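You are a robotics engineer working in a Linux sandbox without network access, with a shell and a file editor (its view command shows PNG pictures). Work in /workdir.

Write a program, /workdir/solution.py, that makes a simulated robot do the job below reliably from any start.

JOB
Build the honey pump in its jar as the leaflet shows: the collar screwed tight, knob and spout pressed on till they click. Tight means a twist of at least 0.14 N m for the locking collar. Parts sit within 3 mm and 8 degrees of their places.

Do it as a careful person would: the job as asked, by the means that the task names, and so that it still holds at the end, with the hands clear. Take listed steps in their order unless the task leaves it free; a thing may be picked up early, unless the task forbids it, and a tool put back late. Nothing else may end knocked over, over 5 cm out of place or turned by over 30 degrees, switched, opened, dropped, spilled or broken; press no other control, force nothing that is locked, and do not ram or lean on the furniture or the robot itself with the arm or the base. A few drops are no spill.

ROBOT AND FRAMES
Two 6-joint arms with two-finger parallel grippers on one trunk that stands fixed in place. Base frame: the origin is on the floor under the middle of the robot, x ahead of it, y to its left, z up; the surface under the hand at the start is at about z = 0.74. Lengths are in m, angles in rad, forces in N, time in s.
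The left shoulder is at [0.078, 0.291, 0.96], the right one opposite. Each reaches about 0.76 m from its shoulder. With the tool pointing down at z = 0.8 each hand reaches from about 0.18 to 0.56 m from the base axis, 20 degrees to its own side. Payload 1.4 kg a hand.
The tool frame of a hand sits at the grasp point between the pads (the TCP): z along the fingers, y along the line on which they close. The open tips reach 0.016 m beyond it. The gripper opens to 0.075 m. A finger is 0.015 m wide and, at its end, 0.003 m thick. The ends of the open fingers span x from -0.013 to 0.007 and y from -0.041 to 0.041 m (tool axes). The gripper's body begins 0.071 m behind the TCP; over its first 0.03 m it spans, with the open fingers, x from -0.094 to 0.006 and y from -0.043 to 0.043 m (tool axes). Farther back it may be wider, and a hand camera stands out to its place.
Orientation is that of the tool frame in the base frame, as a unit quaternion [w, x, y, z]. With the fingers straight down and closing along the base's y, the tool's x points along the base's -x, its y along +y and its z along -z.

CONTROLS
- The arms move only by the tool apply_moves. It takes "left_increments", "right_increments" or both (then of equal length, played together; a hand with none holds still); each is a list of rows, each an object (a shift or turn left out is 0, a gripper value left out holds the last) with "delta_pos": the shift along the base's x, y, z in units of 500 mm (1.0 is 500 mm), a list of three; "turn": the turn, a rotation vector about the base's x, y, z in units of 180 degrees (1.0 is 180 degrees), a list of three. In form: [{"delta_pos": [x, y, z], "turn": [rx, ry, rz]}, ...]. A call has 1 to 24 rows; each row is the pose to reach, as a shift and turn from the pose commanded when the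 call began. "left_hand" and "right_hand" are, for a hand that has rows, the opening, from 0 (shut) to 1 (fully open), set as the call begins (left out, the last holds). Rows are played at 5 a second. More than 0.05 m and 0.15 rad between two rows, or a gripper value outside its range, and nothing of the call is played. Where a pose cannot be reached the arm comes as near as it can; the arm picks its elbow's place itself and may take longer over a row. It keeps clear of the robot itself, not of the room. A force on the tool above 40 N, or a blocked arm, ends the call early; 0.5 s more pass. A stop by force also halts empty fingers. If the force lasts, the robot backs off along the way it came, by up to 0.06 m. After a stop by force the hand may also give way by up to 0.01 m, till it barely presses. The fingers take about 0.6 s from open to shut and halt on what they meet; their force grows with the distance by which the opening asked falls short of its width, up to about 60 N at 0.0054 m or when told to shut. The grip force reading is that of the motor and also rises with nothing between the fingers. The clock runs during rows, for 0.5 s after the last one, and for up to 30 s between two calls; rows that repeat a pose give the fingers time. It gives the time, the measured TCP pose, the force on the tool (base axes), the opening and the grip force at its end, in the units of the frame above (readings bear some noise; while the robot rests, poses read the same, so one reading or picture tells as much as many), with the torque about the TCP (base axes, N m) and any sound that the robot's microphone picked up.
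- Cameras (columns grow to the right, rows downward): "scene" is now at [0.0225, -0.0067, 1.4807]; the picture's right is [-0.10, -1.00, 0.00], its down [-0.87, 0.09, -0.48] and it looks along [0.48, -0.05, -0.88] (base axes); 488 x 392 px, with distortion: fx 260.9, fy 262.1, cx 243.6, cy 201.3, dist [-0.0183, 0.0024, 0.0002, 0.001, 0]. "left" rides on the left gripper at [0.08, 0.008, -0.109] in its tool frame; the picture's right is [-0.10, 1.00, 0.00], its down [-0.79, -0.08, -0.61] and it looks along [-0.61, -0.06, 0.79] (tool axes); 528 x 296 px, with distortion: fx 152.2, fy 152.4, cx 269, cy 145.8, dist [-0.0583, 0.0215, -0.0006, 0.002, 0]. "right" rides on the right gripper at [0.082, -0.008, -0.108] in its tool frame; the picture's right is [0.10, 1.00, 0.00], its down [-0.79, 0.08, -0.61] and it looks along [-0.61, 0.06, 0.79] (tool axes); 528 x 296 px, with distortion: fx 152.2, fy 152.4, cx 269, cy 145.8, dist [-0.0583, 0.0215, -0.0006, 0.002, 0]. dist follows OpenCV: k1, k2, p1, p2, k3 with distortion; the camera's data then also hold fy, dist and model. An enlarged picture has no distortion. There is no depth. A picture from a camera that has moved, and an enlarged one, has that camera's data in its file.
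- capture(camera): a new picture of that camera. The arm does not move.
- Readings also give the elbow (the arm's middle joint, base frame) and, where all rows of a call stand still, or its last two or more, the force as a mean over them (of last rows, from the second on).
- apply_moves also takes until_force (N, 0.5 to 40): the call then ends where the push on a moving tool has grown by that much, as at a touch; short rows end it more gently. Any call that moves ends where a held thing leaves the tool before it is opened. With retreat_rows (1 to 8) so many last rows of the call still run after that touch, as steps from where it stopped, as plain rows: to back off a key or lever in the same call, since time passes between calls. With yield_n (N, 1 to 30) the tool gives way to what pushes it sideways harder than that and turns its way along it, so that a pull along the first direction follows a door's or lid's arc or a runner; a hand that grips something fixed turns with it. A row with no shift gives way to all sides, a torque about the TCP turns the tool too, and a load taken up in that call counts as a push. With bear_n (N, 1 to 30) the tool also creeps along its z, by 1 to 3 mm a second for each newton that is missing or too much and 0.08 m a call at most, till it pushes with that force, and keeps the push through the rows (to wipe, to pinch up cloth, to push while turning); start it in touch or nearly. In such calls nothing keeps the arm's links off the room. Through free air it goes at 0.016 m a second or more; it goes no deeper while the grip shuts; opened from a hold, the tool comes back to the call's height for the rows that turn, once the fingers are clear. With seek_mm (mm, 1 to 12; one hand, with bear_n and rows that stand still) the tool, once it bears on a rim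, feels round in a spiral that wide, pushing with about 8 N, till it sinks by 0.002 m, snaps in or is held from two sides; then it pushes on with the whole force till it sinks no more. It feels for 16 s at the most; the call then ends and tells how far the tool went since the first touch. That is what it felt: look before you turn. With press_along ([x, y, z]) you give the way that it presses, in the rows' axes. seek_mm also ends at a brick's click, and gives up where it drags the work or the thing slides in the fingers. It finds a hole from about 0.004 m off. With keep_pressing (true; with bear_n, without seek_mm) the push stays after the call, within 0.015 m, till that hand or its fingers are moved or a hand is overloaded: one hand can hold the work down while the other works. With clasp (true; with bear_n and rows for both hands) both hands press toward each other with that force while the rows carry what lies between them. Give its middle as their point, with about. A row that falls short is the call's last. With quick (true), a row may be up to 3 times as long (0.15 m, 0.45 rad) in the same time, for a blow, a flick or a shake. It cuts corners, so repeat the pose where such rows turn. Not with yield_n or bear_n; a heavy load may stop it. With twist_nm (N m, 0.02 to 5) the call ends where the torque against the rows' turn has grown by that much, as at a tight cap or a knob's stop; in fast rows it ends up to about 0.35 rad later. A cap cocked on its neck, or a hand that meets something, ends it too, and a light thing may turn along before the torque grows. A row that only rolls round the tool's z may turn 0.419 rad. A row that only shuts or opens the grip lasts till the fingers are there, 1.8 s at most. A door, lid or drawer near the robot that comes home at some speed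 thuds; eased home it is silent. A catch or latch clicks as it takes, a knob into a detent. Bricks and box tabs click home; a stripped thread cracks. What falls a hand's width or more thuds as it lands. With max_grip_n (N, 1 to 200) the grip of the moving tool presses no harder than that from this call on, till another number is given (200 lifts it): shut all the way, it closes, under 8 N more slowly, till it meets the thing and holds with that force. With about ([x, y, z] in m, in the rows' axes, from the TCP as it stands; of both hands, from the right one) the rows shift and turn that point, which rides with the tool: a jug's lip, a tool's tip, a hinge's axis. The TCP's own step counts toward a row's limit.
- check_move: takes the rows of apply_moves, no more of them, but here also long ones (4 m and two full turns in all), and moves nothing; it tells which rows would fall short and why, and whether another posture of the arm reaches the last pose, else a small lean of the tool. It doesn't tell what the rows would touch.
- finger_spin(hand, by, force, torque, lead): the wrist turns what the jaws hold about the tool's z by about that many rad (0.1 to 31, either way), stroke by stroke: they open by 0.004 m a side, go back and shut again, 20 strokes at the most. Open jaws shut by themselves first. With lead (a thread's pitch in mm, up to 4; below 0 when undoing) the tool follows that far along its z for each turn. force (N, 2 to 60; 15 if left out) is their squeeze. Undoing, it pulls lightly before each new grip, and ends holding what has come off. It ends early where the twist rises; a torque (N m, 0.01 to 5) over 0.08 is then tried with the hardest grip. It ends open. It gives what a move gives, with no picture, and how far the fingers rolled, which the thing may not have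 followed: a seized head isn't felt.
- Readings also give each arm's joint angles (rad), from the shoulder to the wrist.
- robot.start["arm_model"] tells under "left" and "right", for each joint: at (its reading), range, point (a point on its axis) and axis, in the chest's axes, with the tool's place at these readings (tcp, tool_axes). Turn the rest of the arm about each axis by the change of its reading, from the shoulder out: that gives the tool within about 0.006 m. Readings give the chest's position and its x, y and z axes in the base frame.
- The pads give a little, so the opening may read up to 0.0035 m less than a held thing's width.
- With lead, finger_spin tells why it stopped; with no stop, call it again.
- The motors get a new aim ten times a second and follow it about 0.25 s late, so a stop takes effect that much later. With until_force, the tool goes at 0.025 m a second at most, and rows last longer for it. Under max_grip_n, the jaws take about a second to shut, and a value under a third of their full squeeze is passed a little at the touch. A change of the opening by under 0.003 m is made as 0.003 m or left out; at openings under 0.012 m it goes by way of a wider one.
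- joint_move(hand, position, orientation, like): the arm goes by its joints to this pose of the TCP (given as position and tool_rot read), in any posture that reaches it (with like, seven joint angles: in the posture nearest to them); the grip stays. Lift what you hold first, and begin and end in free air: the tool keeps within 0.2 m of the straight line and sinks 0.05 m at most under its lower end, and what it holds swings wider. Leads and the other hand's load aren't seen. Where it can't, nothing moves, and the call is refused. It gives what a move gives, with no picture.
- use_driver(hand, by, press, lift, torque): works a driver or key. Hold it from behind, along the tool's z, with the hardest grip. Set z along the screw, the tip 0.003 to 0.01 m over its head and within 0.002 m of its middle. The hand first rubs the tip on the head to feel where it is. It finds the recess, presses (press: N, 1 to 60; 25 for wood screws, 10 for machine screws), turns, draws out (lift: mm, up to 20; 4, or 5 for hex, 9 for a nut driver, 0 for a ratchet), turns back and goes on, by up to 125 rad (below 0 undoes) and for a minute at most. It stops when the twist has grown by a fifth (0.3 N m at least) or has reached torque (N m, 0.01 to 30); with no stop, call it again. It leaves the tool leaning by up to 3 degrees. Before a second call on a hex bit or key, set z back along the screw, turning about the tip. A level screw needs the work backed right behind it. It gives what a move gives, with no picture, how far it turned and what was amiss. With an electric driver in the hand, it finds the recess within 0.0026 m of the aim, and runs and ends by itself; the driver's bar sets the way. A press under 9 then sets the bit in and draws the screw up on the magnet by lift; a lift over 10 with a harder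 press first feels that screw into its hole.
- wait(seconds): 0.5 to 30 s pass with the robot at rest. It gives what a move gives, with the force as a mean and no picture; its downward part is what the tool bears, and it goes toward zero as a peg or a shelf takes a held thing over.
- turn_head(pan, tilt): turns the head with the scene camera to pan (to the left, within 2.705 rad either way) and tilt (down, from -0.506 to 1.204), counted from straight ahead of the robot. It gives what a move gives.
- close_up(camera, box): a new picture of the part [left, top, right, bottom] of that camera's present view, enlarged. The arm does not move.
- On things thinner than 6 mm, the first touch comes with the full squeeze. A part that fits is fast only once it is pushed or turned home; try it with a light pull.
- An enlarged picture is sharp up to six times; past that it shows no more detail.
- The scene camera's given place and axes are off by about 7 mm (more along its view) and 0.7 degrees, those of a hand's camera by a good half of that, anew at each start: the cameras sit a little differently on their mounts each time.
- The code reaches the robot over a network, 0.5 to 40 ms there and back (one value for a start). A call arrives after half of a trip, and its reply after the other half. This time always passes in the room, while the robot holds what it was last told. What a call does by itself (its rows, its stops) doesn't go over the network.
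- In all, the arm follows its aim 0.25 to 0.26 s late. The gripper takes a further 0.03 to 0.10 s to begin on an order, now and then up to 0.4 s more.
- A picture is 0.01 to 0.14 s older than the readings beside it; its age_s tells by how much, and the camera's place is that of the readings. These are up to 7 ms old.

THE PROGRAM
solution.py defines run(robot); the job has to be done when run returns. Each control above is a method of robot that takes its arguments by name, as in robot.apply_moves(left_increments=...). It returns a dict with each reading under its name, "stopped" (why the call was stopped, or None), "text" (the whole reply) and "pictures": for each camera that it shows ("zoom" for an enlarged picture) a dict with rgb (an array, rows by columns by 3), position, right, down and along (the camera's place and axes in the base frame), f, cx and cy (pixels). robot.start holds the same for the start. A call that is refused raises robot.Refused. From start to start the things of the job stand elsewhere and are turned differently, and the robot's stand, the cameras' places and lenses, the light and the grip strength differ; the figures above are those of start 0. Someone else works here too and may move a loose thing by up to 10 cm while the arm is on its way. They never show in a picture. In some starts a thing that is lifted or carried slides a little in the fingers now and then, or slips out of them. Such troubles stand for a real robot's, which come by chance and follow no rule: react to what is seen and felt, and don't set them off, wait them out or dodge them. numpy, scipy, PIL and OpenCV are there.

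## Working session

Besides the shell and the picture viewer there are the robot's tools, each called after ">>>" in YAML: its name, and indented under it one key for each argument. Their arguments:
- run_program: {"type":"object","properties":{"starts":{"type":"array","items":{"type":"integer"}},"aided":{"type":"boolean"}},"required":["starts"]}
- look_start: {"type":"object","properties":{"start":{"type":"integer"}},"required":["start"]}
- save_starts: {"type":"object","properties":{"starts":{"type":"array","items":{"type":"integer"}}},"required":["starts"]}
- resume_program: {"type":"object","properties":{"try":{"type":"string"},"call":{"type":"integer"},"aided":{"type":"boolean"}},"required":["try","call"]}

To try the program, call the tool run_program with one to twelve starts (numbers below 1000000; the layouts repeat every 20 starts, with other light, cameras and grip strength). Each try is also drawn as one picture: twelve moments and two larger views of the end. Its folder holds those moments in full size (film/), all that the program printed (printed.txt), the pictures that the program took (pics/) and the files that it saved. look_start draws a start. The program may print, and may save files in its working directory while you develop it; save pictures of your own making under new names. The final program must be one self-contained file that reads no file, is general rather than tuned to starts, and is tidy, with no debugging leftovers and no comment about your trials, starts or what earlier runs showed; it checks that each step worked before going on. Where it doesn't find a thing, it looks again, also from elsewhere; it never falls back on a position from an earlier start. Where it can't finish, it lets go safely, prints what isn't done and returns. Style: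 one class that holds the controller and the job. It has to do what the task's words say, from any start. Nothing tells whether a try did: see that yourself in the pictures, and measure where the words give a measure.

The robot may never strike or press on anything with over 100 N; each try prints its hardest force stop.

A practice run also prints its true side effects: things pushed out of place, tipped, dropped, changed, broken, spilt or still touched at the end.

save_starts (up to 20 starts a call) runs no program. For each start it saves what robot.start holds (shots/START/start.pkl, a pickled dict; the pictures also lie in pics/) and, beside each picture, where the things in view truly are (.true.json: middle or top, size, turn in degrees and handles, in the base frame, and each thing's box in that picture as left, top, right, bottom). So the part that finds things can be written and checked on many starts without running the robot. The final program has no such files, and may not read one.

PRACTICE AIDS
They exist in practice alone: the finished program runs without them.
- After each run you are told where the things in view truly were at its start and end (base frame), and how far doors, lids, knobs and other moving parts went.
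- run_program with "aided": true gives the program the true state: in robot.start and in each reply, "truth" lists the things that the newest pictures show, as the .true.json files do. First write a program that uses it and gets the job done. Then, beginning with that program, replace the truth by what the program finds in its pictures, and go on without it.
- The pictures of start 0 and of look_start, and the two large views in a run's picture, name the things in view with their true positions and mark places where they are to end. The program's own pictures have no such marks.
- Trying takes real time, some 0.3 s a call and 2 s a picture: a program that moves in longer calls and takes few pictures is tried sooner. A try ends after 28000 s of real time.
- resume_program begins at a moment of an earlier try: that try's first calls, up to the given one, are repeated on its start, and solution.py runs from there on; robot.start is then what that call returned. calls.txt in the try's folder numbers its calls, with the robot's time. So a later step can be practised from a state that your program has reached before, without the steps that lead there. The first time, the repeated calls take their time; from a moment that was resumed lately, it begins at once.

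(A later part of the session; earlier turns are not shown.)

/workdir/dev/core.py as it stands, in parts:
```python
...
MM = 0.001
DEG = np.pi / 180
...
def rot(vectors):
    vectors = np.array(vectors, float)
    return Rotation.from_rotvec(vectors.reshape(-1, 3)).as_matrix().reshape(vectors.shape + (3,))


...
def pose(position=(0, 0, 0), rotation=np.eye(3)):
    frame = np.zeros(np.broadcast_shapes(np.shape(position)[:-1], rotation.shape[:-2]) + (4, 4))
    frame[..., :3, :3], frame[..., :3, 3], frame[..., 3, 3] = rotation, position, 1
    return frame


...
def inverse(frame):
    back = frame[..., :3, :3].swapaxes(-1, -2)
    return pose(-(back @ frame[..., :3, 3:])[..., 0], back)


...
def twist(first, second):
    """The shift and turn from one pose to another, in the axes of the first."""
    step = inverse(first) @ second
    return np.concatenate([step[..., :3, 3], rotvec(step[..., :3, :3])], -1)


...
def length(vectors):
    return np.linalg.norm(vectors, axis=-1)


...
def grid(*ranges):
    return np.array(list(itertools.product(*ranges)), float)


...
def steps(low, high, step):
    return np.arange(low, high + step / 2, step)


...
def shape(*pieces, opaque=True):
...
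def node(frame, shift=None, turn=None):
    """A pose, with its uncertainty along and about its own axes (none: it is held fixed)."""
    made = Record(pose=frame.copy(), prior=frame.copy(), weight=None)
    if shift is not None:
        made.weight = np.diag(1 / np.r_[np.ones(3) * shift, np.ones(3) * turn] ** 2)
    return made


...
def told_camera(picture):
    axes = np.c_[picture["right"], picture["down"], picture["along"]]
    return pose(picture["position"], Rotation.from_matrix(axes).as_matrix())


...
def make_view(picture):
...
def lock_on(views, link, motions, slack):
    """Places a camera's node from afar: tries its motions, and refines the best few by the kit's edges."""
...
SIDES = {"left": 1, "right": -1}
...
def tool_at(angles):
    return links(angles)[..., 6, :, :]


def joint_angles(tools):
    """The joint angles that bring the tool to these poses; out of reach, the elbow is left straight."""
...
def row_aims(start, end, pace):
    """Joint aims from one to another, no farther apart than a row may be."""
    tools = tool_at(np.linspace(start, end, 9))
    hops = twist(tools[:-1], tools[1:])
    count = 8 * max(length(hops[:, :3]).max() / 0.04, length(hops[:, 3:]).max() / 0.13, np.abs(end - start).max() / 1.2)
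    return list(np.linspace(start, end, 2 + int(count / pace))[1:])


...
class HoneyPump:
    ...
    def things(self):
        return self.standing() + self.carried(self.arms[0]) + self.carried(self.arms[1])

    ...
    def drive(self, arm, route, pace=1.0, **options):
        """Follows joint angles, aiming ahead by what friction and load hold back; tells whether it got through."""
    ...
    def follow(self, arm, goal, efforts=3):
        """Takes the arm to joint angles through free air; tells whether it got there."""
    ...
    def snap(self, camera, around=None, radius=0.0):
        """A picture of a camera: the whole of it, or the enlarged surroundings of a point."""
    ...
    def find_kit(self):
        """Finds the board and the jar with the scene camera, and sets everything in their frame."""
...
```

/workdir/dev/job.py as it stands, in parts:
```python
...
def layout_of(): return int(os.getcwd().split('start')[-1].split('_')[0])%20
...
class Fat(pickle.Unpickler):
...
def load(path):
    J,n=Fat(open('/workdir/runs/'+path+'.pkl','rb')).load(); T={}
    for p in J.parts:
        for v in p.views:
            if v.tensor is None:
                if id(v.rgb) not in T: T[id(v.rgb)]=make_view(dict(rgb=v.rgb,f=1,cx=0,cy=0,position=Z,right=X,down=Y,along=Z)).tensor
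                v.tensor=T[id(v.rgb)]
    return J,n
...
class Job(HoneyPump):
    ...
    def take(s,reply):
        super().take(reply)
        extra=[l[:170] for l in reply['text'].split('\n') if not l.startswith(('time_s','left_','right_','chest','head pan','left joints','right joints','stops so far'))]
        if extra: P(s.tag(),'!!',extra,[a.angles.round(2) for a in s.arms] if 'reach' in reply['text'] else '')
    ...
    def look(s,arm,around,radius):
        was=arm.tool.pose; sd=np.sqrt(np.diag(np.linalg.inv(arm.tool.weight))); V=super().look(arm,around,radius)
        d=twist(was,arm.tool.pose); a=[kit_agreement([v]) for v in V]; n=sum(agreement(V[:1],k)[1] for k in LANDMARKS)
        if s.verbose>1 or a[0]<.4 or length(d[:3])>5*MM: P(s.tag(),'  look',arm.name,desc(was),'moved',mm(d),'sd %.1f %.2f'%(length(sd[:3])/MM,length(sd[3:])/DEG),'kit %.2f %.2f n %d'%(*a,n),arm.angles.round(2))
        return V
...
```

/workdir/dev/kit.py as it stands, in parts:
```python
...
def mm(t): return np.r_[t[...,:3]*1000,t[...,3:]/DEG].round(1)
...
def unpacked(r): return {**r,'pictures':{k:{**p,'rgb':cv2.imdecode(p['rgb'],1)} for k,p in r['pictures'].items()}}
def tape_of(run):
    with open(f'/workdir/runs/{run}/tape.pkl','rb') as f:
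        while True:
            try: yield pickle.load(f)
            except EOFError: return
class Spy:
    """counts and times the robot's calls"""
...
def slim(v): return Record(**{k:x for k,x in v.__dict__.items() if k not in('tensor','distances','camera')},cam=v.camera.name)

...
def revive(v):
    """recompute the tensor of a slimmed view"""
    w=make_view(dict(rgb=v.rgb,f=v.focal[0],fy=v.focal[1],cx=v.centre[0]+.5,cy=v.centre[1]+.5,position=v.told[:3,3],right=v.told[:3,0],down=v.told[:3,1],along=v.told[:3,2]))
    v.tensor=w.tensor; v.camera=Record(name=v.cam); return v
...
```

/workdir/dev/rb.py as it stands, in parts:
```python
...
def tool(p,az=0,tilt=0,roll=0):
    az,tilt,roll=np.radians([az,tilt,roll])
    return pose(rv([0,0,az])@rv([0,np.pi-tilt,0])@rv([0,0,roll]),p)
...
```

```bash
cd /workdir/dev; export OMP_NUM_THREADS=1 OPENBLAS_NUM_THREADS=1; cat > /tmp/g.py <<'E'
import sys; sys.path.insert(0,'/workdir/dev')
from job import *
for k,(n,kw,r) in enumerate(tape_of('055_start65')):
    if 15<=k<=23 or 38<=k<=42:
        print(k,n,kw.get('camera',''),r.get('time_s'),r.get('left_position'),r.get('left_tool_rot'),r.get('left_joint angles'),r.get('left_wrist_force'),r.get('left_ft_torque'),[ (c,np.round(p['position'],4),p.get('age_s')) for c,p in r['pictures'].items()])
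    if k>42: break
E
python3 /tmp/g.py | cut -c1-260
```

```text
15 close_up scene None None None None None None [('zoom', array([ 0.0281, -0.0015,  1.4859]), 0.037)]
16 apply_moves  8.2 [0.4139, 0.1635, 0.9985] [0.044, 0.001, 0.999, -0.003] [0.34, 0.531, 0.0, 1.065, 1.461, 1.595, 0.337] [-0.6, 0.5, -0.9] [0.0, 0.01, 0.03] []
17 capture left None None None None None None [('left', array([0.3251, 0.1708, 1.1006]), 0.05)]
18 close_up left None None None None None None [('zoom', array([0.325 , 0.1707, 1.1006]), 0.023)]
19 close_up left None None None None None None [('zoom', array([0.3252, 0.171 , 1.1005]), 0.022)]
20 apply_moves  11.5 [0.5495, 0.1873, 0.9627] [0.176, -0.063, 0.982, 0.035] [0.253, 0.902, 0.0, 0.585, 1.337, 1.745, 0.353] [-3.2, 1.6, -1.6] [-0.03, 0.02, 0.0] []
21 capture left None None None None None None [('left', array([0.4375, 0.1752, 1.0376]), 0.03)]
22 close_up left None None None None None None [('zoom', array([0.4395, 0.1741, 1.0384]), 0.02)]
23 apply_moves  15.4 [0.2537, 0.4995, 1.0286] [0.077, -0.388, 0.918, 0.036] [-0.796, 0.051, 0.0, 1.564, 1.358, 1.578, 0.003] [1.6, 0.9, 0.3] [0.0, 0.04, 0.02] []
38 close_up left None None None None None None [('zoom', array([0.3244, 0.3534, 1.0415]), 0.05)]
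39 apply_moves  53.8 [0.5557, 0.2879, 0.9334] [0.137, 0.079, 0.96, -0.23] [-0.122, 1.026, 0.0, 0.524, 1.398, 1.061, -0.236] [0.0, 0.0, -0.5] [-0.04, 0.02, 0.01] []
40 capture left None None None None None None [('left', array([0.4578, 0.3516, 0.9998]), 0.04)]
41 close_up left None None None None None None [('zoom', array([0.4595, 0.3517, 0.9972]), 0.05)]
42 apply_moves  57.3 [0.2538, 0.4977, 1.028] [0.07, -0.385, 0.92, 0.03] [-0.794, 0.063, 0.0, 1.553, 1.374, 1.573, -0.002] [0.8, 0.9, -0.3] [0.01, -0.02, 0.0] []
```

View /workdir/runs/055_start65/film.png

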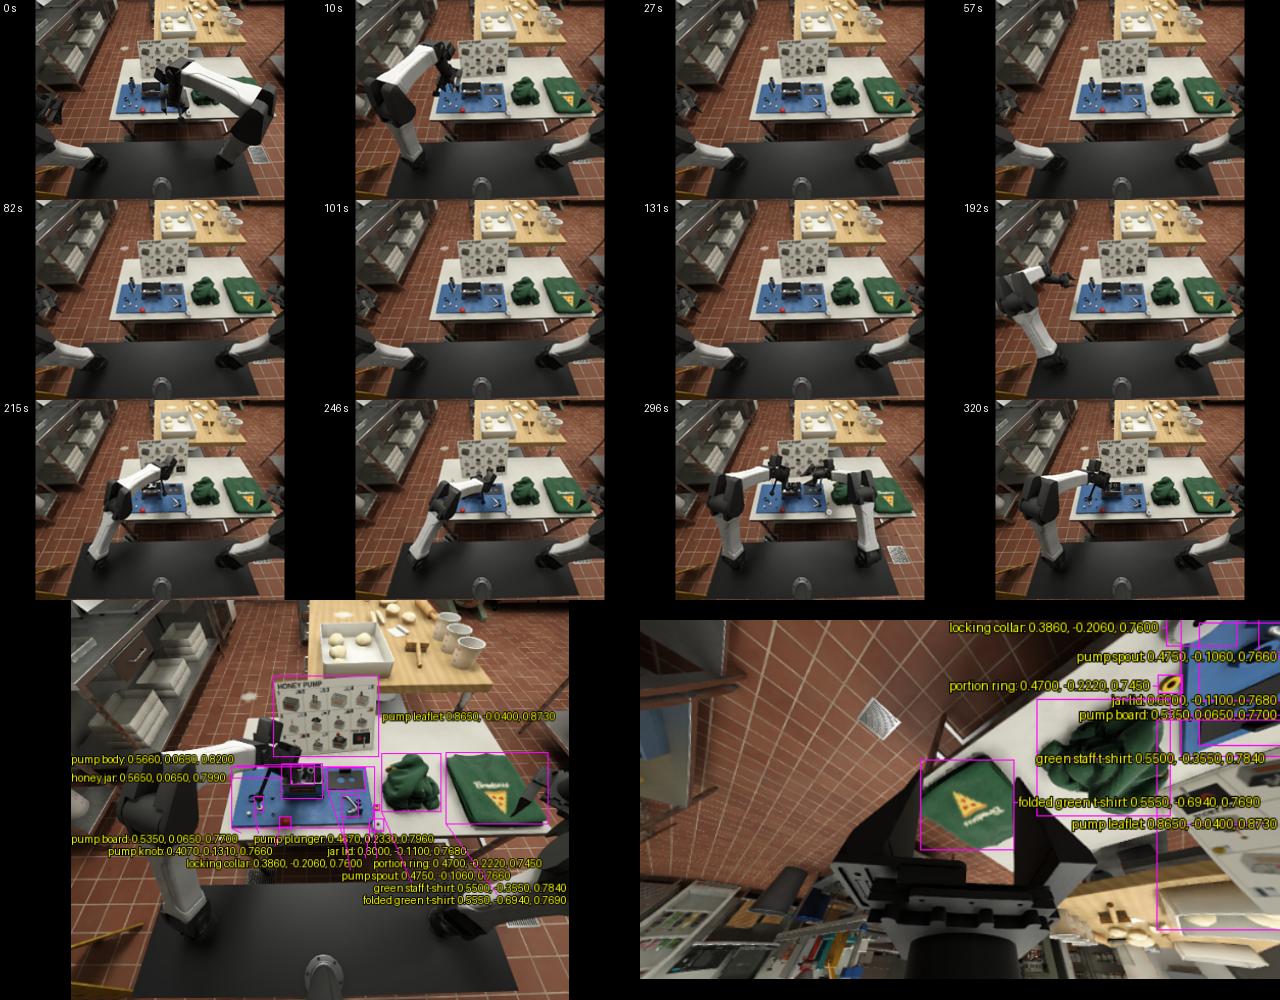

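```bash
cd /workdir/dev; export OMP_NUM_THREADS=1 OPENBLAS_NUM_THREADS=1; cat > drifts.py <<'E'
import sys; sys.path.insert(0,'/workdir/dev')
from job import *
def told(r,h): return pose(r[h+'_position'],Rotation.from_quat(np.roll(r[h+'_tool_rot'],-1)).as_matrix())
lim=float(sys.argv[2]) if len(sys.argv)>2 else 0.6
for k,(n,kw,r) in enumerate(tape_of(sys.argv[1])):
    if 'left_position' in r: last=r
    if k==0: M={h:inverse(told(r,h))@told_camera(r['pictures'][h]) for h in SIDES}; continue
    h=kw.get('camera')
    if h in SIDES:
        p=list(r['pictures'].values())[0]; T=told(last,h); C=told_camera(p)
        if n=='capture':
            sh=pose((0.06,0.3*SIDES[h],0.96)); dq=joint_angles(inverse(sh)@C@inverse(M[h]))-joint_angles(inverse(sh)@T)
        d=(C[:3,3]-(T@M[h])[:3,3])/MM
        if length(d)>lim: print(k,n,h,d.round(1),dq.round(3) if n=='capture' else '',joint_angles(inverse(sh)@T).round(2) if n=='capture' else '', p.get('age_s'))
E
python3 drifts.py 055_start65 | head -50
```

```text
18 close_up left [-0.3 -0.5 -0.2]   0.023
22 close_up left [ 2.1 -1.2  0.4]   0.02
26 close_up right [-0.5  0.3 -0.1]   0.023
27 close_up right [-0.6  0.6  0. ]   0.025
29 capture right [-0.7 -0.1 -0.8] [ 0.    -0.009  0.019 -0.012 -0.001  0.   ] [0.32 0.83 0.76 1.06 0.14 0.58] 0.02
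30 close_up right [-0.6 -0.1 -0.9]   0.043
37 capture left [ 0.2 -0.4 -0.7] [-0.001 -0.     0.003 -0.004 -0.001 -0.002] [ 0.22  0.5   1.39  1.32 -0.57  0.18] 0.05
38 close_up left [ 0.2 -0.4 -0.7]   0.05
40 capture left [ 0.8 -0.3 -1. ] [-0.001  0.008 -0.011  0.004 -0.001 -0.001] [ 0.12  1.02  0.53  1.39 -0.51  0.23] 0.04
41 close_up left [ 2.5 -0.2 -3.6]   0.05
44 capture right [-0.6  0.4 -0.4] [ 0.002  0.     0.001 -0.002 -0.001 -0.001] [ 0.86  0.6   1.1   1.35 -0.37  1.39] 0.026
45 close_up right [-1.   0.6 -0.3]   0.036
47 capture right [-0.3  0.6 -0.4] [ 0.001  0.     0.001 -0.001 -0.     0.002] [ 0.65  0.81  0.91  1.02 -0.47  1.55] 0.036
55 capture left [-0.2 -1.  -0.5] [-0.002 -0.001  0.003 -0.003  0.    -0.005] [-0.61  0.46  1.29  1.42  0.5  -1.49] 0.028
56 close_up left [-0.2 -1.  -0.5]   0.028
58 capture left [ 0.1 -0.6 -0.3] [-0.001 -0.002  0.004 -0.005 -0.     0.   ] [-0.46  0.92  0.62  1.31  0.56 -1.01] 0.032
59 close_up left [ 0.9 -1.3  1.5]   0.032
62 capture right [-0.1 -0.6 -0.8] [-0.001 -0.001  0.004 -0.004  0.001 -0.002] [0.11 0.43 1.51 1.05 0.62 0.09] 0.027
63 close_up right [-0.1 -0.5 -0.8]   0.024
65 capture right [ 0.2 -0.3 -0.6] [-0.001 -0.002  0.005 -0.005  0.    -0.   ] [ 0.14  0.81  0.91  0.95  0.53 -0.06] 0.038
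66 close_up right [ 0.7 -0.3 -1. ]   0.037
80 capture right [-0.6 -0.1 -0.2] [ 0.002 -0.002  0.003 -0.002 -0.001 -0.001] [ 0.8   0.26  1.59  0.98 -0.25  0.78] 0.04
81 close_up right [-0.8  0.1 -0.1]   0.05
83 capture right [-0.4  0.1 -0.8] [ 0.001 -0.002  0.006 -0.005 -0.001 -0.   ] [ 0.58  0.69  1.09  0.84 -0.28  0.51] 0.023
84 close_up right [-0.5  0.2 -0.7]   0.023
91 capture left [ 2.4 -0.4 -0.4] [-0.002  0.01  -0.016  0.006  0.    -0.002] [ 0.25  0.71  1.36  0.85 -0.86  1.72] 0.021
92 close_up left [ 2.7 -1.1 -0.3]   0.03
95 capture left [ 1.5 -0.9 -0.5] [-0.002  0.007 -0.011  0.002  0.001 -0.004] [ 0.17  0.95  1.11  0.84 -0.98  1.09] 0.028
96 close_up left [ 1.7 -1.1 -0.4]   0.037
103 capture left [ 1.7 -0.5 -0.8] [-0.002  0.011 -0.017  0.007  0.001 -0.002] [ 0.08  0.94  1.06  0.83 -0.93  0.94] 0.032
104 close_up left [ 1.7 -0.4 -0.9]   0.032
112 capture left [-1.  -1.8 -1.3] [-0.004 -0.006  0.017 -0.017  0.001  0.003] [-0.67  0.99  0.67  1.03  0.98 -1.06] 0.042
113 close_up left [-1.  -1.8 -1.2]   0.032
119 capture left [ 0.2 -0.3 -0.7] [-0.    -0.001  0.006 -0.008 -0.001  0.002] [-0.65  1.    0.76  0.93  0.98 -1.06] 0.033
120 close_up left [ 0.2 -0.2 -0.8]   0.043
130 capture left [ 0.5 -0.6 -0.6] [-0.     0.002 -0.002 -0.002  0.    -0.001] [-0.75  0.96  1.04  0.75  1.04 -1.16] 0.025
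131 close_up left [ 0.5 -0.5 -0.7]   0.048
138 capture left [-0.1 -0.3 -1.2] [-0.     0.002  0.004 -0.008 -0.002 -0.002] [ 0.07  0.02  2.42  0.1  -0.46 -0.18] 0.036
139 close_up left [-0.6 -0.1 -1.5]   0.032
142 capture left [ 0.7 -0.1 -0.8] [ 0.002  0.005 -0.002 -0.003 -0.002 -0.001] [-0.31  0.3   2.47 -0.31  0.08 -0.17] 0.04
143 close_up left [ 0.7 -0.1 -0.7]   0.026
154 capture left [ 0.7 -0.1 -0.7] [ 0.001  0.004 -0.002 -0.003 -0.001 -0.   ] [-0.3   0.33  2.33 -0.23  0.07 -0.17] 0.037
155 close_up left [ 0.6 -0.1 -0.8]   0.046
163 capture left [ 0.6  0.2 -0.9] [ 0.001  0.002 -0.    -0.003 -0.002  0.   ] [-0.36  0.64  1.42  0.36 -0.07 -0.03] 0.036
164 close_up left [ 0.6  0.1 -0.9]   0.025
165 capture right [ 0.  -0.5 -1.1] [-0.001  0.002  0.002 -0.006  0.002  0.001] [ 0.19  0.92  1.34 -0.02  1.06  1.08] 0.045
166 close_up right [ 0.  -0.5 -1.1]   0.051
```

```bash
cd /workdir; cat > solution.py <<'E'
import sys; sys.path.insert(0,'/workdir/dev')
from job import *
def run(robot):
    spy=Spy(robot); J=Job(spy); J.layout=layout_of(); J.verbose=2; J.find_kit(); arm=J.arms[0]; out=[]
    A=np.array([-0.34,0.53,1.06,1.46,0.02,-0.34]); B=np.array([-0.25,0.9,0.58,1.34,0.17,-0.35]); C=np.array([-0.3,0.72,0.82,1.4,0.1,-0.35])
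    J.follow(arm,A); J.look(arm,np.array([-0.13,.11,.02]),.135)
    for name,q,n in (('A',A,1),('B',B,6),('C',C,2),('A',A,2),('C',C,1),('B',B,2)):
        J.follow(arm,q)
        for k in range(n):
            v=J.snap(arm); out.append((name,k,slim(v),arm.angles,arm.flank,arm.foot,spy.now))
            J.take(spy.wait(seconds=0.5))
    pickle.dump(out,open('views.pkl','wb'))
E
```

```text
(no output)
```

>>> run_program:
  starts: [65]

```text
start 65: the program ran to its end; ended at 31 s after 45 calls; force stops 0; side effects: none; picture: runs/056_start65/film.png
truly, at the start (base frame, m): pump body middle [0.618, 0.223, 0.81], turned 170.0 degrees; valve ball middle [0.44, 0.27, 0.768], turned -90.0 degrees; valve ball middle [0.44, 0.18, 0.768], turned -90.0 degrees; pump plunger middle [0.467, 0.233, 0.796], turned -36.0 degrees; jar lid middle [0.6, -0.11, 0.768], turned -90.0 degrees; portion ring middle [0.47, -0.222, 0.745], turned -41.0 degrees; locking collar middle [0.386, -0.206, 0.76], turned -30.0 degrees; pump knob middle [0.407, 0.131, 0.766], turned -49.0 degrees; pump spout middle [0.475, -0.106, 0.766], turned -57.0 degrees; pump board middle [0.535, 0.065, 0.77], turned -90.0 degrees; honey jar middle [0.565, 0.065, 0.799], turned -90.0 degrees
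truly, at the end (base frame, m): pump body middle [0.618, 0.223, 0.81], turned 170.0 degrees; valve ball middle [0.44, 0.27, 0.768], turned -90.0 degrees; valve ball middle [0.44, 0.18, 0.768], turned -90.0 degrees; pump plunger middle [0.467, 0.233, 0.796], turned -36.0 degrees; jar lid middle [0.6, -0.11, 0.768], turned -90.0 degrees; portion ring middle [0.47, -0.222, 0.745], turned -41.0 degrees; locking collar middle [0.386, -0.206, 0.76], turned -30.0 degrees; pump knob middle [0.407, 0.131, 0.766], turned -49.0 degrees; pump spout middle [0.475, -0.106, 0.766], turned -57.0 degrees; honey jar middle [0.565, 0.065, 0.799], turned -90.0 degrees; pump board middle [0.535, 0.065, 0.77], turned -90.0 degrees; pump leaflet middle [0.865, -0.04, 0.873], turned -85.0 degrees; green staff t-shirt middle [0.55, -0.355, 0.784], its own corners (two of the hem, then the upper outer ends) [[0.454, -0.373, 0.742], [0.565, -0.339, 0.741], [0.456, -0.453, 0.749], [0.474, -0.293, 0.741]], the middle of its top edge [0.656, -0.385, 0.746], 12% lying open; folded green t-shirt middle [0.555, -0.694, 0.769], turned -89.0 degrees
[11]   look left tilt 5 head -8 moved [-1.3 -7.1 -7.6  4.3 -3.8  7. ] sd 38.0 4.59 kit 0.70 0.79 n 1231 [-0.35  0.53  1.05  1.47  0.02 -0.34]
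```

```bash
cd /workdir/dev; export OMP_NUM_THREADS=1 OPENBLAS_NUM_THREADS=1; cat > /tmp/h.py <<'E'
import sys; sys.path.insert(0,'/workdir/dev')
from job import *
for name,k,v,q,fl,foot,t in pickle.load(open('/workdir/runs/056_start65/views.pkl','rb')):
    v=revive(v); tool,mount=v.chain; tool=node(tool.pose,.02,.05); v.chain=tool,mount; was=tool.pose
    turns = pose(rotation=rot(grid(*[steps(-8, 8, 1) * DEG] * 2, steps(-5, 5, 2.5) * DEG)))
    motions = pose(np.outer((-0.015, 0, 0.015), Z))[:, None] @ turns; eye = pose(mount.pose[:3, 3])
    a=lock_on([v],tool,eye @ motions.reshape(-1, 4, 4) @ inverse(eye), 10 * MM)
    print(name,k,t,'%.2f'%a,mm(twist(was,tool.pose)),'vs told',mm(twist(foot@tool_at(q),tool.pose)),q.round(3))
E
python3 /tmp/h.py
```

```text
A 0 0 0.71 [ 0.1  1.2  1.4  0.1 -0.3  0. ] vs told [ 1.4 -6.  -6.2  4.4 -3.7  7.2] [-0.344  0.532  1.049  1.474  0.018 -0.343]
B 0 0 0.76 [-12.2   9.6  -8.2  -0.4  -2.7   0.4] vs told [-14.3  -7.7 -21.1   5.2  -6.    6.4] [-0.251  0.885  0.598  1.323  0.172 -0.357]
B 1 0 0.75 [ 1.6 12.9  2.7 -1.2  0.2  0.7] vs told [-1.5 -4.4 -9.3  4.4 -3.2  6.9] [-0.251  0.882  0.6    1.309  0.17  -0.357]
B 2 0 0.75 [ 1.5 12.8  2.6 -1.2  0.1  0.8] vs told [-1.5 -4.4 -9.5  4.3 -3.2  6.9] [-0.25   0.886  0.593  1.314  0.17  -0.357]
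B 3 0 0.76 [ 1.6 12.9  2.7 -1.2  0.2  0.7] vs told [-1.5 -4.3 -9.3  4.3 -3.2  6.9] [-0.25   0.886  0.593  1.314  0.17  -0.357]
B 4 0 0.75 [ 1.6 12.6  2.7 -1.1  0.2  0.7] vs told [-1.6 -4.3 -9.3  4.4 -3.2  6.8] [-0.251  0.885  0.595  1.313  0.172 -0.357]
B 5 0 0.74 [ 1.6 12.7  2.9 -1.1  0.2  0.7] vs told [-1.6 -4.3 -9.1  4.4 -3.1  6.8] [-0.251  0.885  0.595  1.313  0.172 -0.357]
C 0 0 0.71 [ 7.9  9.   8.7 -1.3  2.2  0.5] vs told [ 5.6 -2.2 -0.5  3.4 -1.3  6.8] [-0.294  0.711  0.85   1.371  0.1   -0.35 ]
C 1 0 0.72 [-0.4  7.5  1.4 -0.7  0.3  0.4] vs told [-1.9 -3.7 -8.1  4.1 -3.2  6.8] [-0.295  0.715  0.841  1.397  0.101 -0.351]
A 0 0 0.71 [ 0.8  1.9  2.1  0.1 -0.4  0.1] vs told [ 0.9 -4.3 -5.1  4.2 -3.9  6.9] [-0.337  0.538  1.062  1.463  0.021 -0.33 ]
A 1 0 0.71 [ 0.8  1.8  2.   0.1 -0.4  0.1] vs told [ 0.9 -4.4 -5.2  4.2 -3.9  6.9] [-0.337  0.538  1.062  1.463  0.021 -0.33 ]
C 0 0 0.74 [-0.9  6.2  0.8 -0.6  0.2  0.4] vs told [-1.3 -6.7 -9.4  4.3 -3.2  7.2] [-0.299  0.709  0.831  1.388  0.095 -0.349]
B 0 0 0.75 [-13.7  10.1 -10.8  -0.2  -2.8   0.4] vs told [-15.5  -7.1 -23.5   5.4  -6.2   6.5] [-0.246  0.926  0.542  1.367  0.169 -0.352]
B 1 0 0.75 [ 3.3 13.1  2.7 -1.1  0.3  0.7] vs told [ 0.2 -3.9 -8.8  4.3 -3.1  6.8] [-0.246  0.931  0.539  1.358  0.167 -0.351]
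```

```bash
cd /workdir; cat > solution.py <<'E'
import sys; sys.path.insert(0,'/workdir/dev')
from job import *
def run(robot):
    spy=Spy(robot); J=Job(spy); J.layout=layout_of(); J.verbose=2; J.find_kit(); arm=J.arms[0]; out=[]
    A=np.array([-0.34,0.53,1.06,1.46,0.02,-0.34]); B=np.array([-0.25,0.9,0.58,1.34,0.17,-0.35]); D=np.array([-0.45,0.03,1.81,0.98,0.24,-0.54]); E=np.array([-0.31,0.5,1.38,0.77,0.24,-0.37])
    J.follow(arm,A); J.look(arm,np.array([-0.13,.11,.02]),.135)
    for name,a,b,mode in (('AB',A,B,0),('AB',A,B,1),('DE',D,E,0),('DE',D,E,1),('BD',B,D,0)):
        J.drive(arm,[a]); J.take(spy.wait(seconds=1))
        if mode==0: J.drive(arm,[b])
        else:
            n=len(row_aims(a,b,1))+3; u=np.arange(1,n+1)/n; J.drive(arm,list(a+np.outer(np.sin(u*np.pi/2),b-a)),3)
        pics=[]; t0=time.process_time()
        for k in range(6):
            pics.append(spy.capture(camera='left')['pictures']['left']); pics[-1]['t']=time.process_time()-t0+k*.1
            time.sleep(.1)
        J.take(spy.wait(seconds=1)); pics.append(spy.capture(camera='left')['pictures']['left']); pics[-1]['t']=2
        for p in pics[::-1]:
            v=make_view(p); v.camera,v.chain,v.things=arm,arm.chain,J.things()
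            out.append((name+str(mode),p['t'],slim(v),p['position']))
    pickle.dump(out,open('views.pkl','wb'))
E
cd dev; export OMP_NUM_THREADS=1 OPENBLAS_NUM_THREADS=1; cat > flaws.py <<'E'
import sys; sys.path.insert(0,'/workdir/dev')
from job import *
seen={}
for d in sorted(glob.glob('/workdir/runs/0[3-9]*_start*')):
    fs=sorted([f for f in glob.glob(d+'/*.pkl') if os.path.basename(f) not in('tape.pkl','views.pkl')],key=os.path.getmtime)
    if len(fs)<6: continue
    try: J,n=Fat(open(fs[-1],'rb')).load()
    except Exception as e: continue
    seen[d.split('start')[1]]=[a.flaws.reshape(6,6) for a in J.arms]
F=np.array(list(seen.values())); print(list(seen))
print('mean\n',F.mean((0,1))[:5].round(4),'\nsd\n',F.std((0,1))[:5].round(4)); print(F[:,:,2].reshape(-1,12).round(3)); print(F[:,:,3].reshape(-1,12)[:,[1,2,3,4,7,8,9,10]].round(4))
E
python3 flaws.py
```

```text
['3', '0', '1', '9', '12', '7', '14', '17', '2', '4', '62', '66', '68', '70', '73', '76', '77']
mean
 [[ 0.0068 -0.0018 -0.0061 -0.0001 -0.0211 -0.0006]
 [ 0.0004  0.0001 -0.0012 -0.0004 -0.0013 -0.    ]
 [-0.0005 -0.0013  0.001   0.0028  0.0014  0.0039]
 [ 0.      0.0008  0.      0.0043  0.0061 -0.    ]
 [ 0.0018  0.002   0.002   0.002   0.0018  0.0011]] 
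sd
 [[0.0107 0.0055 0.0061 0.0043 0.0069 0.0091]
 [0.0006 0.0005 0.0008 0.006  0.0035 0.0019]
 [0.0094 0.0109 0.0092 0.0368 0.0281 0.035 ]
 [0.     0.0006 0.0009 0.0021 0.0036 0.    ]
 [0.0004 0.     0.     0.0005 0.0004 0.0004]]
[[ 0.025 -0.005 -0.017  0.08  -0.069 -0.054  0.003  0.014  0.003 -0.03  -0.005  0.052]
 [ 0.007 -0.002 -0.003  0.042  0.038 -0.053  0.005 -0.003  0.002  0.051  0.047 -0.025]
 [-0.013  0.038 -0.022  0.038  0.007  0.008 -0.033 -0.021  0.023 -0.007 -0.018  0.046]
 [ 0.005  0.006  0.004 -0.005 -0.001  0.011  0.002 -0.003  0.001  0.006  0.05  -0.035]
 [ 0.005  0.003 -0.002  0.041  0.028  0.066  0.011 -0.009  0.012  0.018 -0.041  0.   ]
 [-0.013  0.005 -0.    -0.018  0.017  0.03  -0.002 -0.008  0.004  0.062 -0.066 -0.013]
 [-0.007  0.01  -0.     0.004 -0.022  0.006 -0.008 -0.017  0.018 -0.024  0.021 -0.   ]
 [-0.005 -0.014 -0.003  0.005  0.005  0.029 -0.001 -0.005  0.005 -0.055 -0.003  0.012]
 [-0.002 -0.005  0.     0.008  0.012  0.03  -0.007 -0.014  0.011 -0.004  0.031  0.001]
 [-0.008  0.013 -0.01   0.014 -0.008 -0.034 -0.006  0.002 -0.004  0.054  0.037  0.006]
 [ 0.003 -0.001  0.004  0.002  0.013  0.028 -0.002 -0.005  0.    -0.003  0.03  -0.002]
 [ 0.004  0.    -0.002  0.008  0.003 -0.039  0.001 -0.005  0.008 -0.008  0.024 -0.002]
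 [ 0.014  0.017 -0.015 -0.076 -0.023 -0.013 -0.007 -0.002  0.001 -0.036 -0.008 -0.067]
 [-0.003 -0.004  0.001 -0.048 -0.002  0.002 -0.003 -0.013 -0.002 -0.048 -0.02  -0.061]
 [-0.001 -0.006 -0.011  0.068 -0.016  0.027  0.001  0.009  0.008  0.028  0.012  0.019]
 [ 0.008  0.001 -0.    -0.019 -0.039  0.042  0.002 -0.004  0.009  0.001  0.019  0.082]
 [ 0.003 -0.012  0.015 -0.001  0.     0.025  0.003 -0.006 -0.002 -0.051 -0.005  0.011]]
[[ 0.0016  0.0001  0.0105  0.0012  0.0008 -0.0016  0.005  -0.0037]
 [ 0.0005  0.0004  0.005   0.0063  0.0008  0.0005  0.0019  0.0094]
 [-0.0006  0.0029  0.0071  0.0061  0.0008  0.0009  0.0062  0.0092]
 [ 0.0012  0.0005  0.0011  0.0099  0.0012 -0.0006  0.0027  0.0047]
 [ 0.0005 -0.      0.0064  0.0076  0.0014 -0.0004  0.0034  0.0034]
 [ 0.0007 -0.0003  0.0065  0.0056  0.0015 -0.0002  0.0062  0.0045]
 [ 0.0003  0.0001  0.0033  0.002   0.0015 -0.0015  0.0036  0.0063]
 [ 0.0009  0.0011  0.0003  0.0047  0.0002  0.0002  0.0044  0.0066]
 [ 0.0006  0.0004  0.0042  0.0058  0.0013  0.      0.003   0.008 ]
 [ 0.0006  0.0002  0.0056  0.0132  0.0014 -0.0013  0.0053 -0.0005]
 [ 0.0004  0.      0.0035  0.0067  0.0012  0.      0.0054  0.0077]
 [ 0.0009 -0.0003  0.0046  0.0051  0.0013 -0.0011  0.003   0.0045]
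 [-0.001   0.0024  0.0019  0.0122  0.0009 -0.0008  0.0035  0.0033]
 [ 0.001  -0.0001  0.0043  0.005   0.0008  0.0001  0.0022  0.0041]
 [ 0.0007  0.0009  0.0069  0.0066  0.0003  0.0003  0.0046  0.0091]
 [ 0.0009 -0.0004  0.0003  0.0028  0.0011 -0.0015  0.0066  0.0052]
 [ 0.0016 -0.0007  0.0037  0.0143  0.0012  0.      0.0034  0.0097]]
```

>>> run_program:
  starts: [65]

```text
start 65: the program ran to its end; ended at 48 s after 66 calls; force stops 0; side effects: none; picture: runs/057_start65/film.png
truly, at the start (base frame, m): pump body middle [0.618, 0.223, 0.81], turned 170.0 degrees; valve ball middle [0.44, 0.27, 0.768], turned -90.0 degrees; valve ball middle [0.44, 0.18, 0.768], turned -90.0 degrees; pump plunger middle [0.467, 0.233, 0.796], turned -36.0 degrees; jar lid middle [0.6, -0.11, 0.768], turned -90.0 degrees; portion ring middle [0.47, -0.222, 0.745], turned -41.0 degrees; locking collar middle [0.386, -0.206, 0.76], turned -30.0 degrees; pump knob middle [0.407, 0.131, 0.766], turned -49.0 degrees; pump spout middle [0.475, -0.106, 0.766], turned -57.0 degrees; pump board middle [0.535, 0.065, 0.77], turned -90.0 degrees; honey jar middle [0.565, 0.065, 0.799], turned -90.0 degrees
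truly, at the end (base frame, m): pump body middle [0.618, 0.223, 0.81], turned 170.0 degrees; valve ball middle [0.44, 0.27, 0.768], turned -90.0 degrees; valve ball middle [0.44, 0.18, 0.768], turned -90.0 degrees; pump plunger middle [0.467, 0.233, 0.796], turned -36.0 degrees; jar lid middle [0.6, -0.11, 0.768], turned -90.0 degrees; portion ring middle [0.47, -0.222, 0.745], turned -41.0 degrees; locking collar middle [0.386, -0.206, 0.76], turned -30.0 degrees; pump knob middle [0.407, 0.131, 0.766], turned -49.0 degrees; pump spout middle [0.475, -0.106, 0.766], turned -57.0 degrees; honey jar middle [0.565, 0.065, 0.799], turned -90.0 degrees; pump board middle [0.535, 0.065, 0.77], turned -90.0 degrees; green staff t-shirt middle [0.55, -0.355, 0.784], its own corners (two of the hem, then the upper outer ends) [[0.454, -0.373, 0.742], [0.565, -0.339, 0.741], [0.456, -0.453, 0.749], [0.474, -0.293, 0.741]], the middle of its top edge [0.656, -0.385, 0.746], 12% lying open; folded green t-shirt middle [0.555, -0.694, 0.769], turned -89.0 degrees
[11]   look left tilt 5 head -9 moved [-1.1 -7.9 -7.6  4.3 -3.9  7.1] sd 38.0 4.59 kit 0.70 0.79 n 1232 [-0.34  0.53  1.05  1.47  0.02 -0.34]
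```

```bash
cd /workdir/dev; export OMP_NUM_THREADS=1 OPENBLAS_NUM_THREADS=1; cat > /tmp/h.py <<'E'
import sys; sys.path.insert(0,'/workdir/dev')
from job import *
for name,t,v,p in pickle.load(open('/workdir/runs/057_start65/views.pkl','rb')):
    v=revive(v); tool,mount=v.chain; tool=node(tool.pose,.02,.05); v.chain=tool,mount; was=tool.pose
    turns = pose(rotation=rot(grid(*[steps(-8, 8, 1) * DEG] * 2, steps(-5, 5, 2.5) * DEG)))
    motions = pose(np.outer((-0.015, 0, 0.015), Z))[:, None] @ turns; eye = pose(mount.pose[:3, 3])
    a=lock_on([v],tool,eye @ motions.reshape(-1, 4, 4) @ inverse(eye), 10 * MM)
    if t==2: ref=tool.pose; p0=np.array(p); continue
    print(name,'%.2f %.2f'%(t,a),mm(twist(ref,tool.pose)),((p-p0)/MM).round(1))
E
python3 /tmp/h.py
```

```text
AB0 0.55 0.75 [-1.7 -0.4 -1.   0.1 -0.3  0. ] [0.3 0.2 0.7]
AB0 0.44 0.74 [-5.4 -0.9 -3.8  0.3 -1.  -0. ] [0.6 0.  1.1]
AB0 0.33 0.73 [-9.5 -1.9 -6.5  0.4 -1.7 -0.1] [0.7 0.  1.2]
AB0 0.22 0.78 [-12.   -2.4  -8.9   0.5  -2.4  -0.2] [0.7 0.  1.2]
AB0 0.12 0.76 [-15.8  -3.  -12.    0.7  -3.1  -0.3] [ 0.7 -0.1  1.4]
AB0 0.01 0.76 [-15.6  -2.9 -12.8   0.7  -3.   -0.2] [-0.4  0.   0.6]
AB1 0.54 0.74 [-0.1  0.  -0.1  0.  -0.   0. ] [-0.1 -0.1  0.1]
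AB1 0.44 0.74 [-0.3 -0.  -0.2  0.  -0.1  0. ] [-0.1 -0.4  0. ]
AB1 0.33 0.74 [-1.6 -0.3 -1.9  0.1 -0.2 -0. ] [0.  0.  1.4]
AB1 0.22 0.74 [-2.9 -0.5 -2.9  0.1 -0.5 -0. ] [0.  0.  1.9]
AB1 0.11 0.74 [-5.9 -0.8 -5.1  0.3 -1.2 -0.1] [ 0.6 -0.1  2.9]
AB1 0.01 0.74 [-9.8 -1.5 -7.7  0.5 -1.8 -0.1] [ 0.6 -0.1  3. ]
DE0 0.54 0.71 [ 0.2 -0.2  0.  -0.   0.   0. ] [-0.2 -0.1 -0.1]
DE0 0.44 0.71 [ 0.2 -0.1  0.   0.   0.   0. ] [-0.2 -0.1 -0.1]
DE0 0.33 0.71 [ 0.2 -0.2  0.   0.   0.   0. ] [-0.2 -0.1 -0.1]
DE0 0.22 0.71 [ 0.2 -0.1  0.   0.   0.   0. ] [-0.2 -0.1 -0.1]
DE0 0.11 0.71 [ 0.3 -0.1 -0.1  0.   0.   0. ] [-0.2  0.  -0.1]
DE0 0.01 0.70 [ 0.6 -0.  -0.1 -0.   0.  -0. ] [-0.2  0.  -0.2]
DE1 0.54 0.72 [ 0.1 -0.1 -0.  -0.   0.   0. ] [-0.1 -0.1 -0.1]
DE1 0.44 0.72 [ 0.1 -0.2 -0.1 -0.   0.   0. ] [-0.1 -0.1 -0.1]
DE1 0.33 0.73 [ 0.2 -0.  -0.   0.   0.   0. ] [-0.1 -0.1 -0.1]
DE1 0.22 0.72 [ 0.2 -0.1 -0.1  0.   0.   0. ] [-0.1 -0.1 -0.1]
DE1 0.11 0.73 [ 0.2 -0.2 -0.1 -0.   0.   0. ] [-0.1 -0.1  0. ]
DE1 0.01 0.72 [ 0.6 -0.  -0.3 -0.   0.2  0. ] [-0.3 -0.1  0. ]
BD0 0.55 0.70 [ 0.3  0.   0.2 -0.  -0.  -0. ] [ 0.   0.1 -0.1]
BD0 0.44 0.70 [ 0.2  0.1  0.1 -0.   0.  -0. ] [0.  0.1 0. ]
BD0 0.33 0.71 [ 2.7  1.4  1.8 -0.2  0.5  0.1] [-0.3  0.2 -0.3]
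BD0 0.22 0.70 [ 4.7  1.5  2.7 -0.4  1.   0.1] [-2.2  1.3 -2.7]
BD0 0.12 0.69 [ 4.8  1.6  2.9 -0.4  1.   0.2] [-1.3  0.8 -1.7]
BD0 0.01 0.69 [ 4.9  1.7  2.9 -0.4  0.9  0.2] [ 0.9 -0.4  0.8]
```

```bash
cd /workdir; cd dev; export OMP_NUM_THREADS=1 OPENBLAS_NUM_THREADS=1; python3 - <<'E'
import sys; sys.path.insert(0,'/workdir/dev')
from job import *
ims=[]
for k,(n,kw,r) in enumerate(tape_of('055_start65')):
    if k in (22,77): ims.append(cv2.resize(unpacked(r)['pictures']['zoom']['rgb'][:,:,::-1],None,fx=1.5,fy=1.5,interpolation=cv2.INTER_CUBIC))
    if k>77: break
a=np.hstack(ims); b=cv2.imread('/workdir/runs/055_start65/s/0132.jpg'); b=cv2.resize(b,(a.shape[1],b.shape[0]*a.shape[1]//b.shape[1]),interpolation=cv2.INTER_CUBIC)
cv2.imwrite('/tmp/a.png',np.vstack([a,b]))
E
```

```text
(no output)
```

View /tmp/a.png

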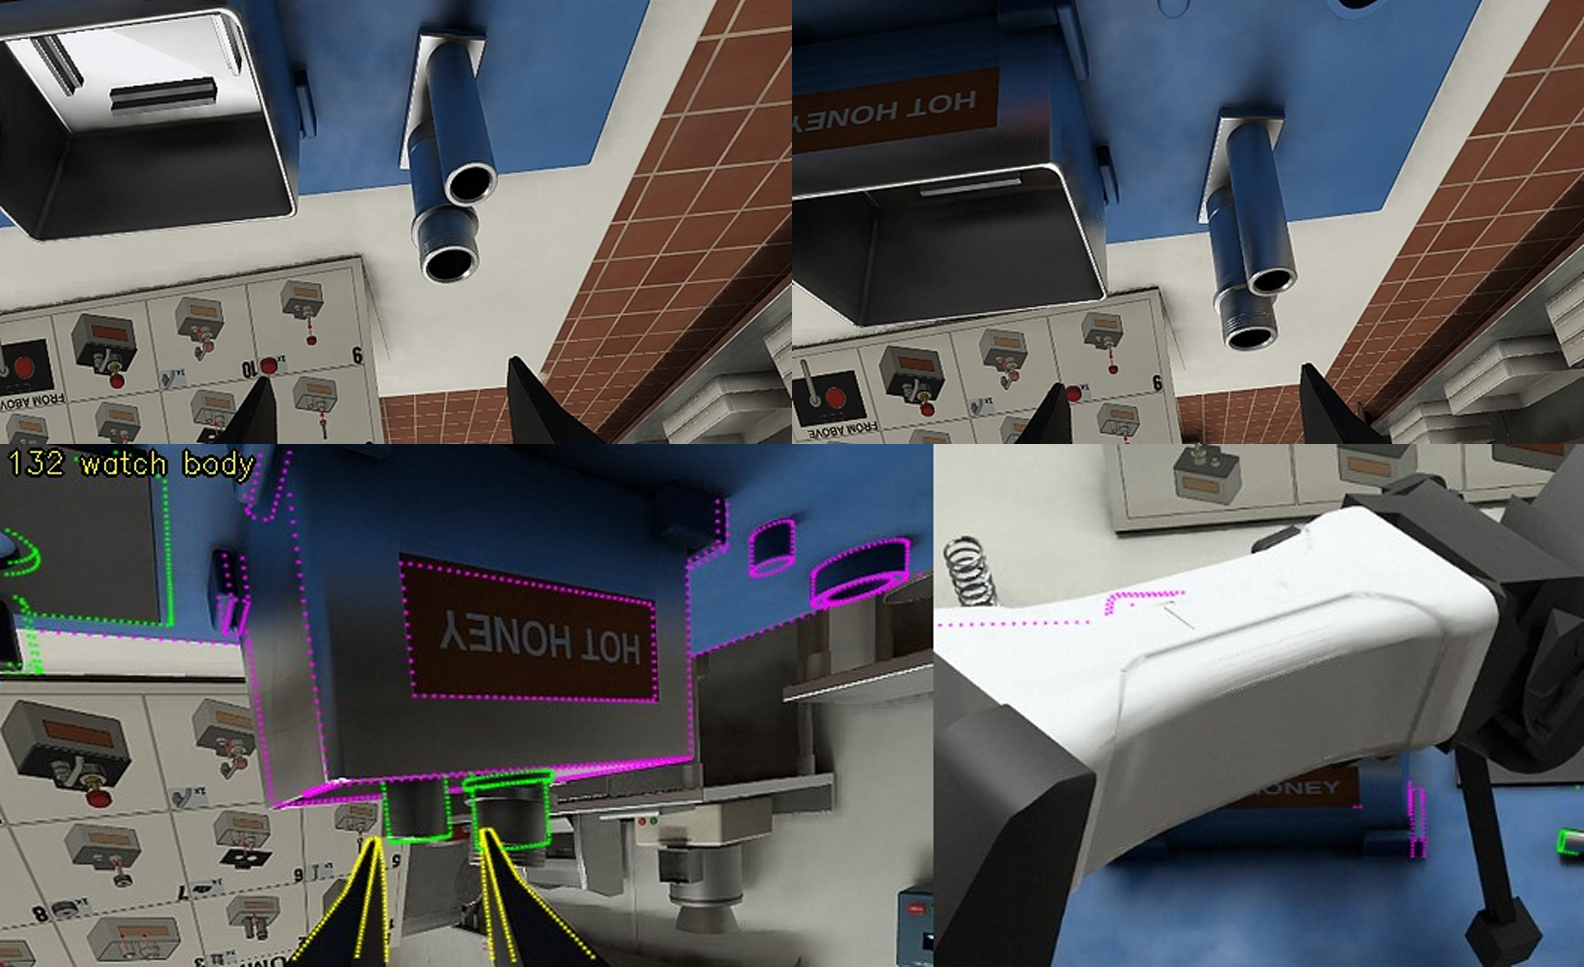

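```bash
cd /workdir; ./lg 054_start73 0 2000 175 | grep -v "line_up\|survey\|confirm.*agree 0.[5-9]" | sed -n '1,12p;/DONE install_plunger/,$p' | head -60
```

```text
[7] DONE find_kit t=4
[33] DONE find_parts t=31
[40] plan body left [15.02 1.53] w 24.5 tilt 75 head -54 at [137. 271.9 5.2] [-106.6 -34.7 -106.6] 6s
[44] confirm body left 0.03 agree 0.37 1.7/-0 [0. 0.2 0.1 0.1 0. -0.]
[51] grasp 24.5 -> 24.6 49N
[55] measure body slip [9.4 0.7 0.5 -1.3 -10.7 -1.8] at [146. 258.1 42.3] [38.7 42.2] agree [0.44 0.22]
[59] TROUBLE install_body RuntimeError('the body did not come down on the board') set_down < bring < install
[63] route left 0.022 False 2.5s [-0.22 0.79 1.92 -1.01 -0.73 0.15] [0.81 0.06 1.55 1.38 -0. 0.01] [13. 30.]
[63] route left 0.008 True 0.0s [-0.22 0.79 1.92 -1.01 -0.73 0.15] [0.81 0.06 1.55 1.38 -0. 0.01] [13. 30.]
[73] measure body slip [3.2 2.3 5.9 -9.1 -15.8 -4.4] at [-303.1 633.3 197.1] [31.9 35.4] agree [0.49 0.]
[80] set_down True [-141.9 -110.1 6.] [-0.2 -0.3 -140.2] (np.float64(inf),)
[85] plan body right [2.28 0.67] w 31.6 tilt 38 head -61 at [-134.7 -113.7 0.] [-0. -0. -136.1] 0s
[307] DONE install_plunger t=424
[315] plan lid right [9.58 0.8] w 9.5 tilt 38 head -1 at [70.6 -189.5 0.] [-0. -0. -90.9] 1s
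[332] grasp 9.5 -> 11.2 50N
[336] measure lid slip [8.8 0.1 -8.4 -0.1 -0.4 0.2] at [46.5 -187.7 30.6] [2.5 -0.6] agree [0.78 0.84]
[341] set_down True [23.7 -183. -0.] [-0. 0.2 -39.6] (np.float64(inf),)
[344] plan lid right [3.63 0.72] w 48.8 tilt 22 head -40 at [20.1 -181.7 0.] [0. 0. -40.1] 0s
[354] grasp 48.8 -> 49.3 48N
[358] measure lid slip [-0.4 0.4 -1.2 0. -0.1 -0.3] at [18.4 -179.7 41.8] [0.2 -0.2] agree [0.75 0.88]
[362] put lid right tilt 23 head -0 20.0 cost 2.2
[370] measure lid slip [1.4 -0.2 0. 0.3 -7.2 0.3] at [5. 6.1 189.2] [-8.3 0.3] agree [0.7 0.74 0.75] host [0.1 0.5 4.3] [-0. -0. -0.5]
[370] TROUBLE install_lid RuntimeError("the right arm can't reach that far") drive < glide < align < put < install
[377] set_down True [21. -170.8 1.8] [0.2 0. -0.1] ()
[385] plan lid right [3.6 0.65] w 48.8 tilt 22 head 0 at [22.4 -170.3 0.] [0. 0. 0.3] 0s
[393] grasp 48.8 -> 49.3 47N
[394] !! ['stopped in row 6 (right hand): the held thing left the tool; the commanded pose is now the measured one'] 
[395] TROUBLE install_lid RuntimeError('the lid slipped out of the fingers') send < drive < glide < lift < bring < install
[404] watch lid 0.43 [1. 0.3 86.5] [0.5 1.8 0.1] [0.52 0.35]
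[408] watch lid 0.37 [0.8 0.8 83.1] [2.2 3.9 2.6] [0.4 0.34]
[408] plan lid left [4.12 1.79] w 9.5 tilt 73 head -89 at [0.8 0.8 83.1] [2.2 3.9 2.6] 0s
[415] watch lid 0.35 [0.3 -0.9 86.5] [2.7 -0.3 -0.7] [0.38 0.34]
[415] TROUBLE install_lid RuntimeError('the lid was not where it had been') pick < bring < install
[426] watch lid 0.42 [0.2 0.1 87.2] [0.5 -0.5 0.4] [0.45 0.38]
[430] watch lid 0.42 [0.8 0.1 87.] [0.7 2. 0.3] [0.47 0.38]
[430] plan lid right [5.91 2.4] w 9.5 tilt 46 head 92 at [0.8 0.1 87.] [0.7 2. 0.3] 0s
[435] watch lid 0.50 [0.5 -0.8 84.7] [-0.1 1.9 0.] [0.58 0.39]
[449] grasp 9.5 -> 23.0 0N
[449] TROUBLE install_lid RuntimeError('the fingers missed the part') grasp < pick < bring < install
[460] watch lid 0.39 [0.2 -0.5 84.5] [1.3 3. -0.4] [0.44 0.32]
[464] watch lid 0.44 [1.5 0.1 86.7] [0.3 0.9 0.1] [0.51 0.37]
[464] plan lid left [8.13 4.49] w 9.5 tilt 82 head -90 at [1.5 0.1 86.7] [0.3 0.9 0.1] 1s
[471] watch lid 0.38 [-0.7 -0.7 86.9] [-0.2 -0.3 -0.1] [0.56 0.35]
[479] grasp 9.5 -> 23.0 0N
[479] TROUBLE install_lid RuntimeError('the fingers missed the part') grasp < pick < bring < install
Traceback (most recent call last):
RuntimeError: the fingers missed the part
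During handling of the above exception, another exception occurred:
Traceback (most recent call last):
KeyError: 'too many troubles'
```

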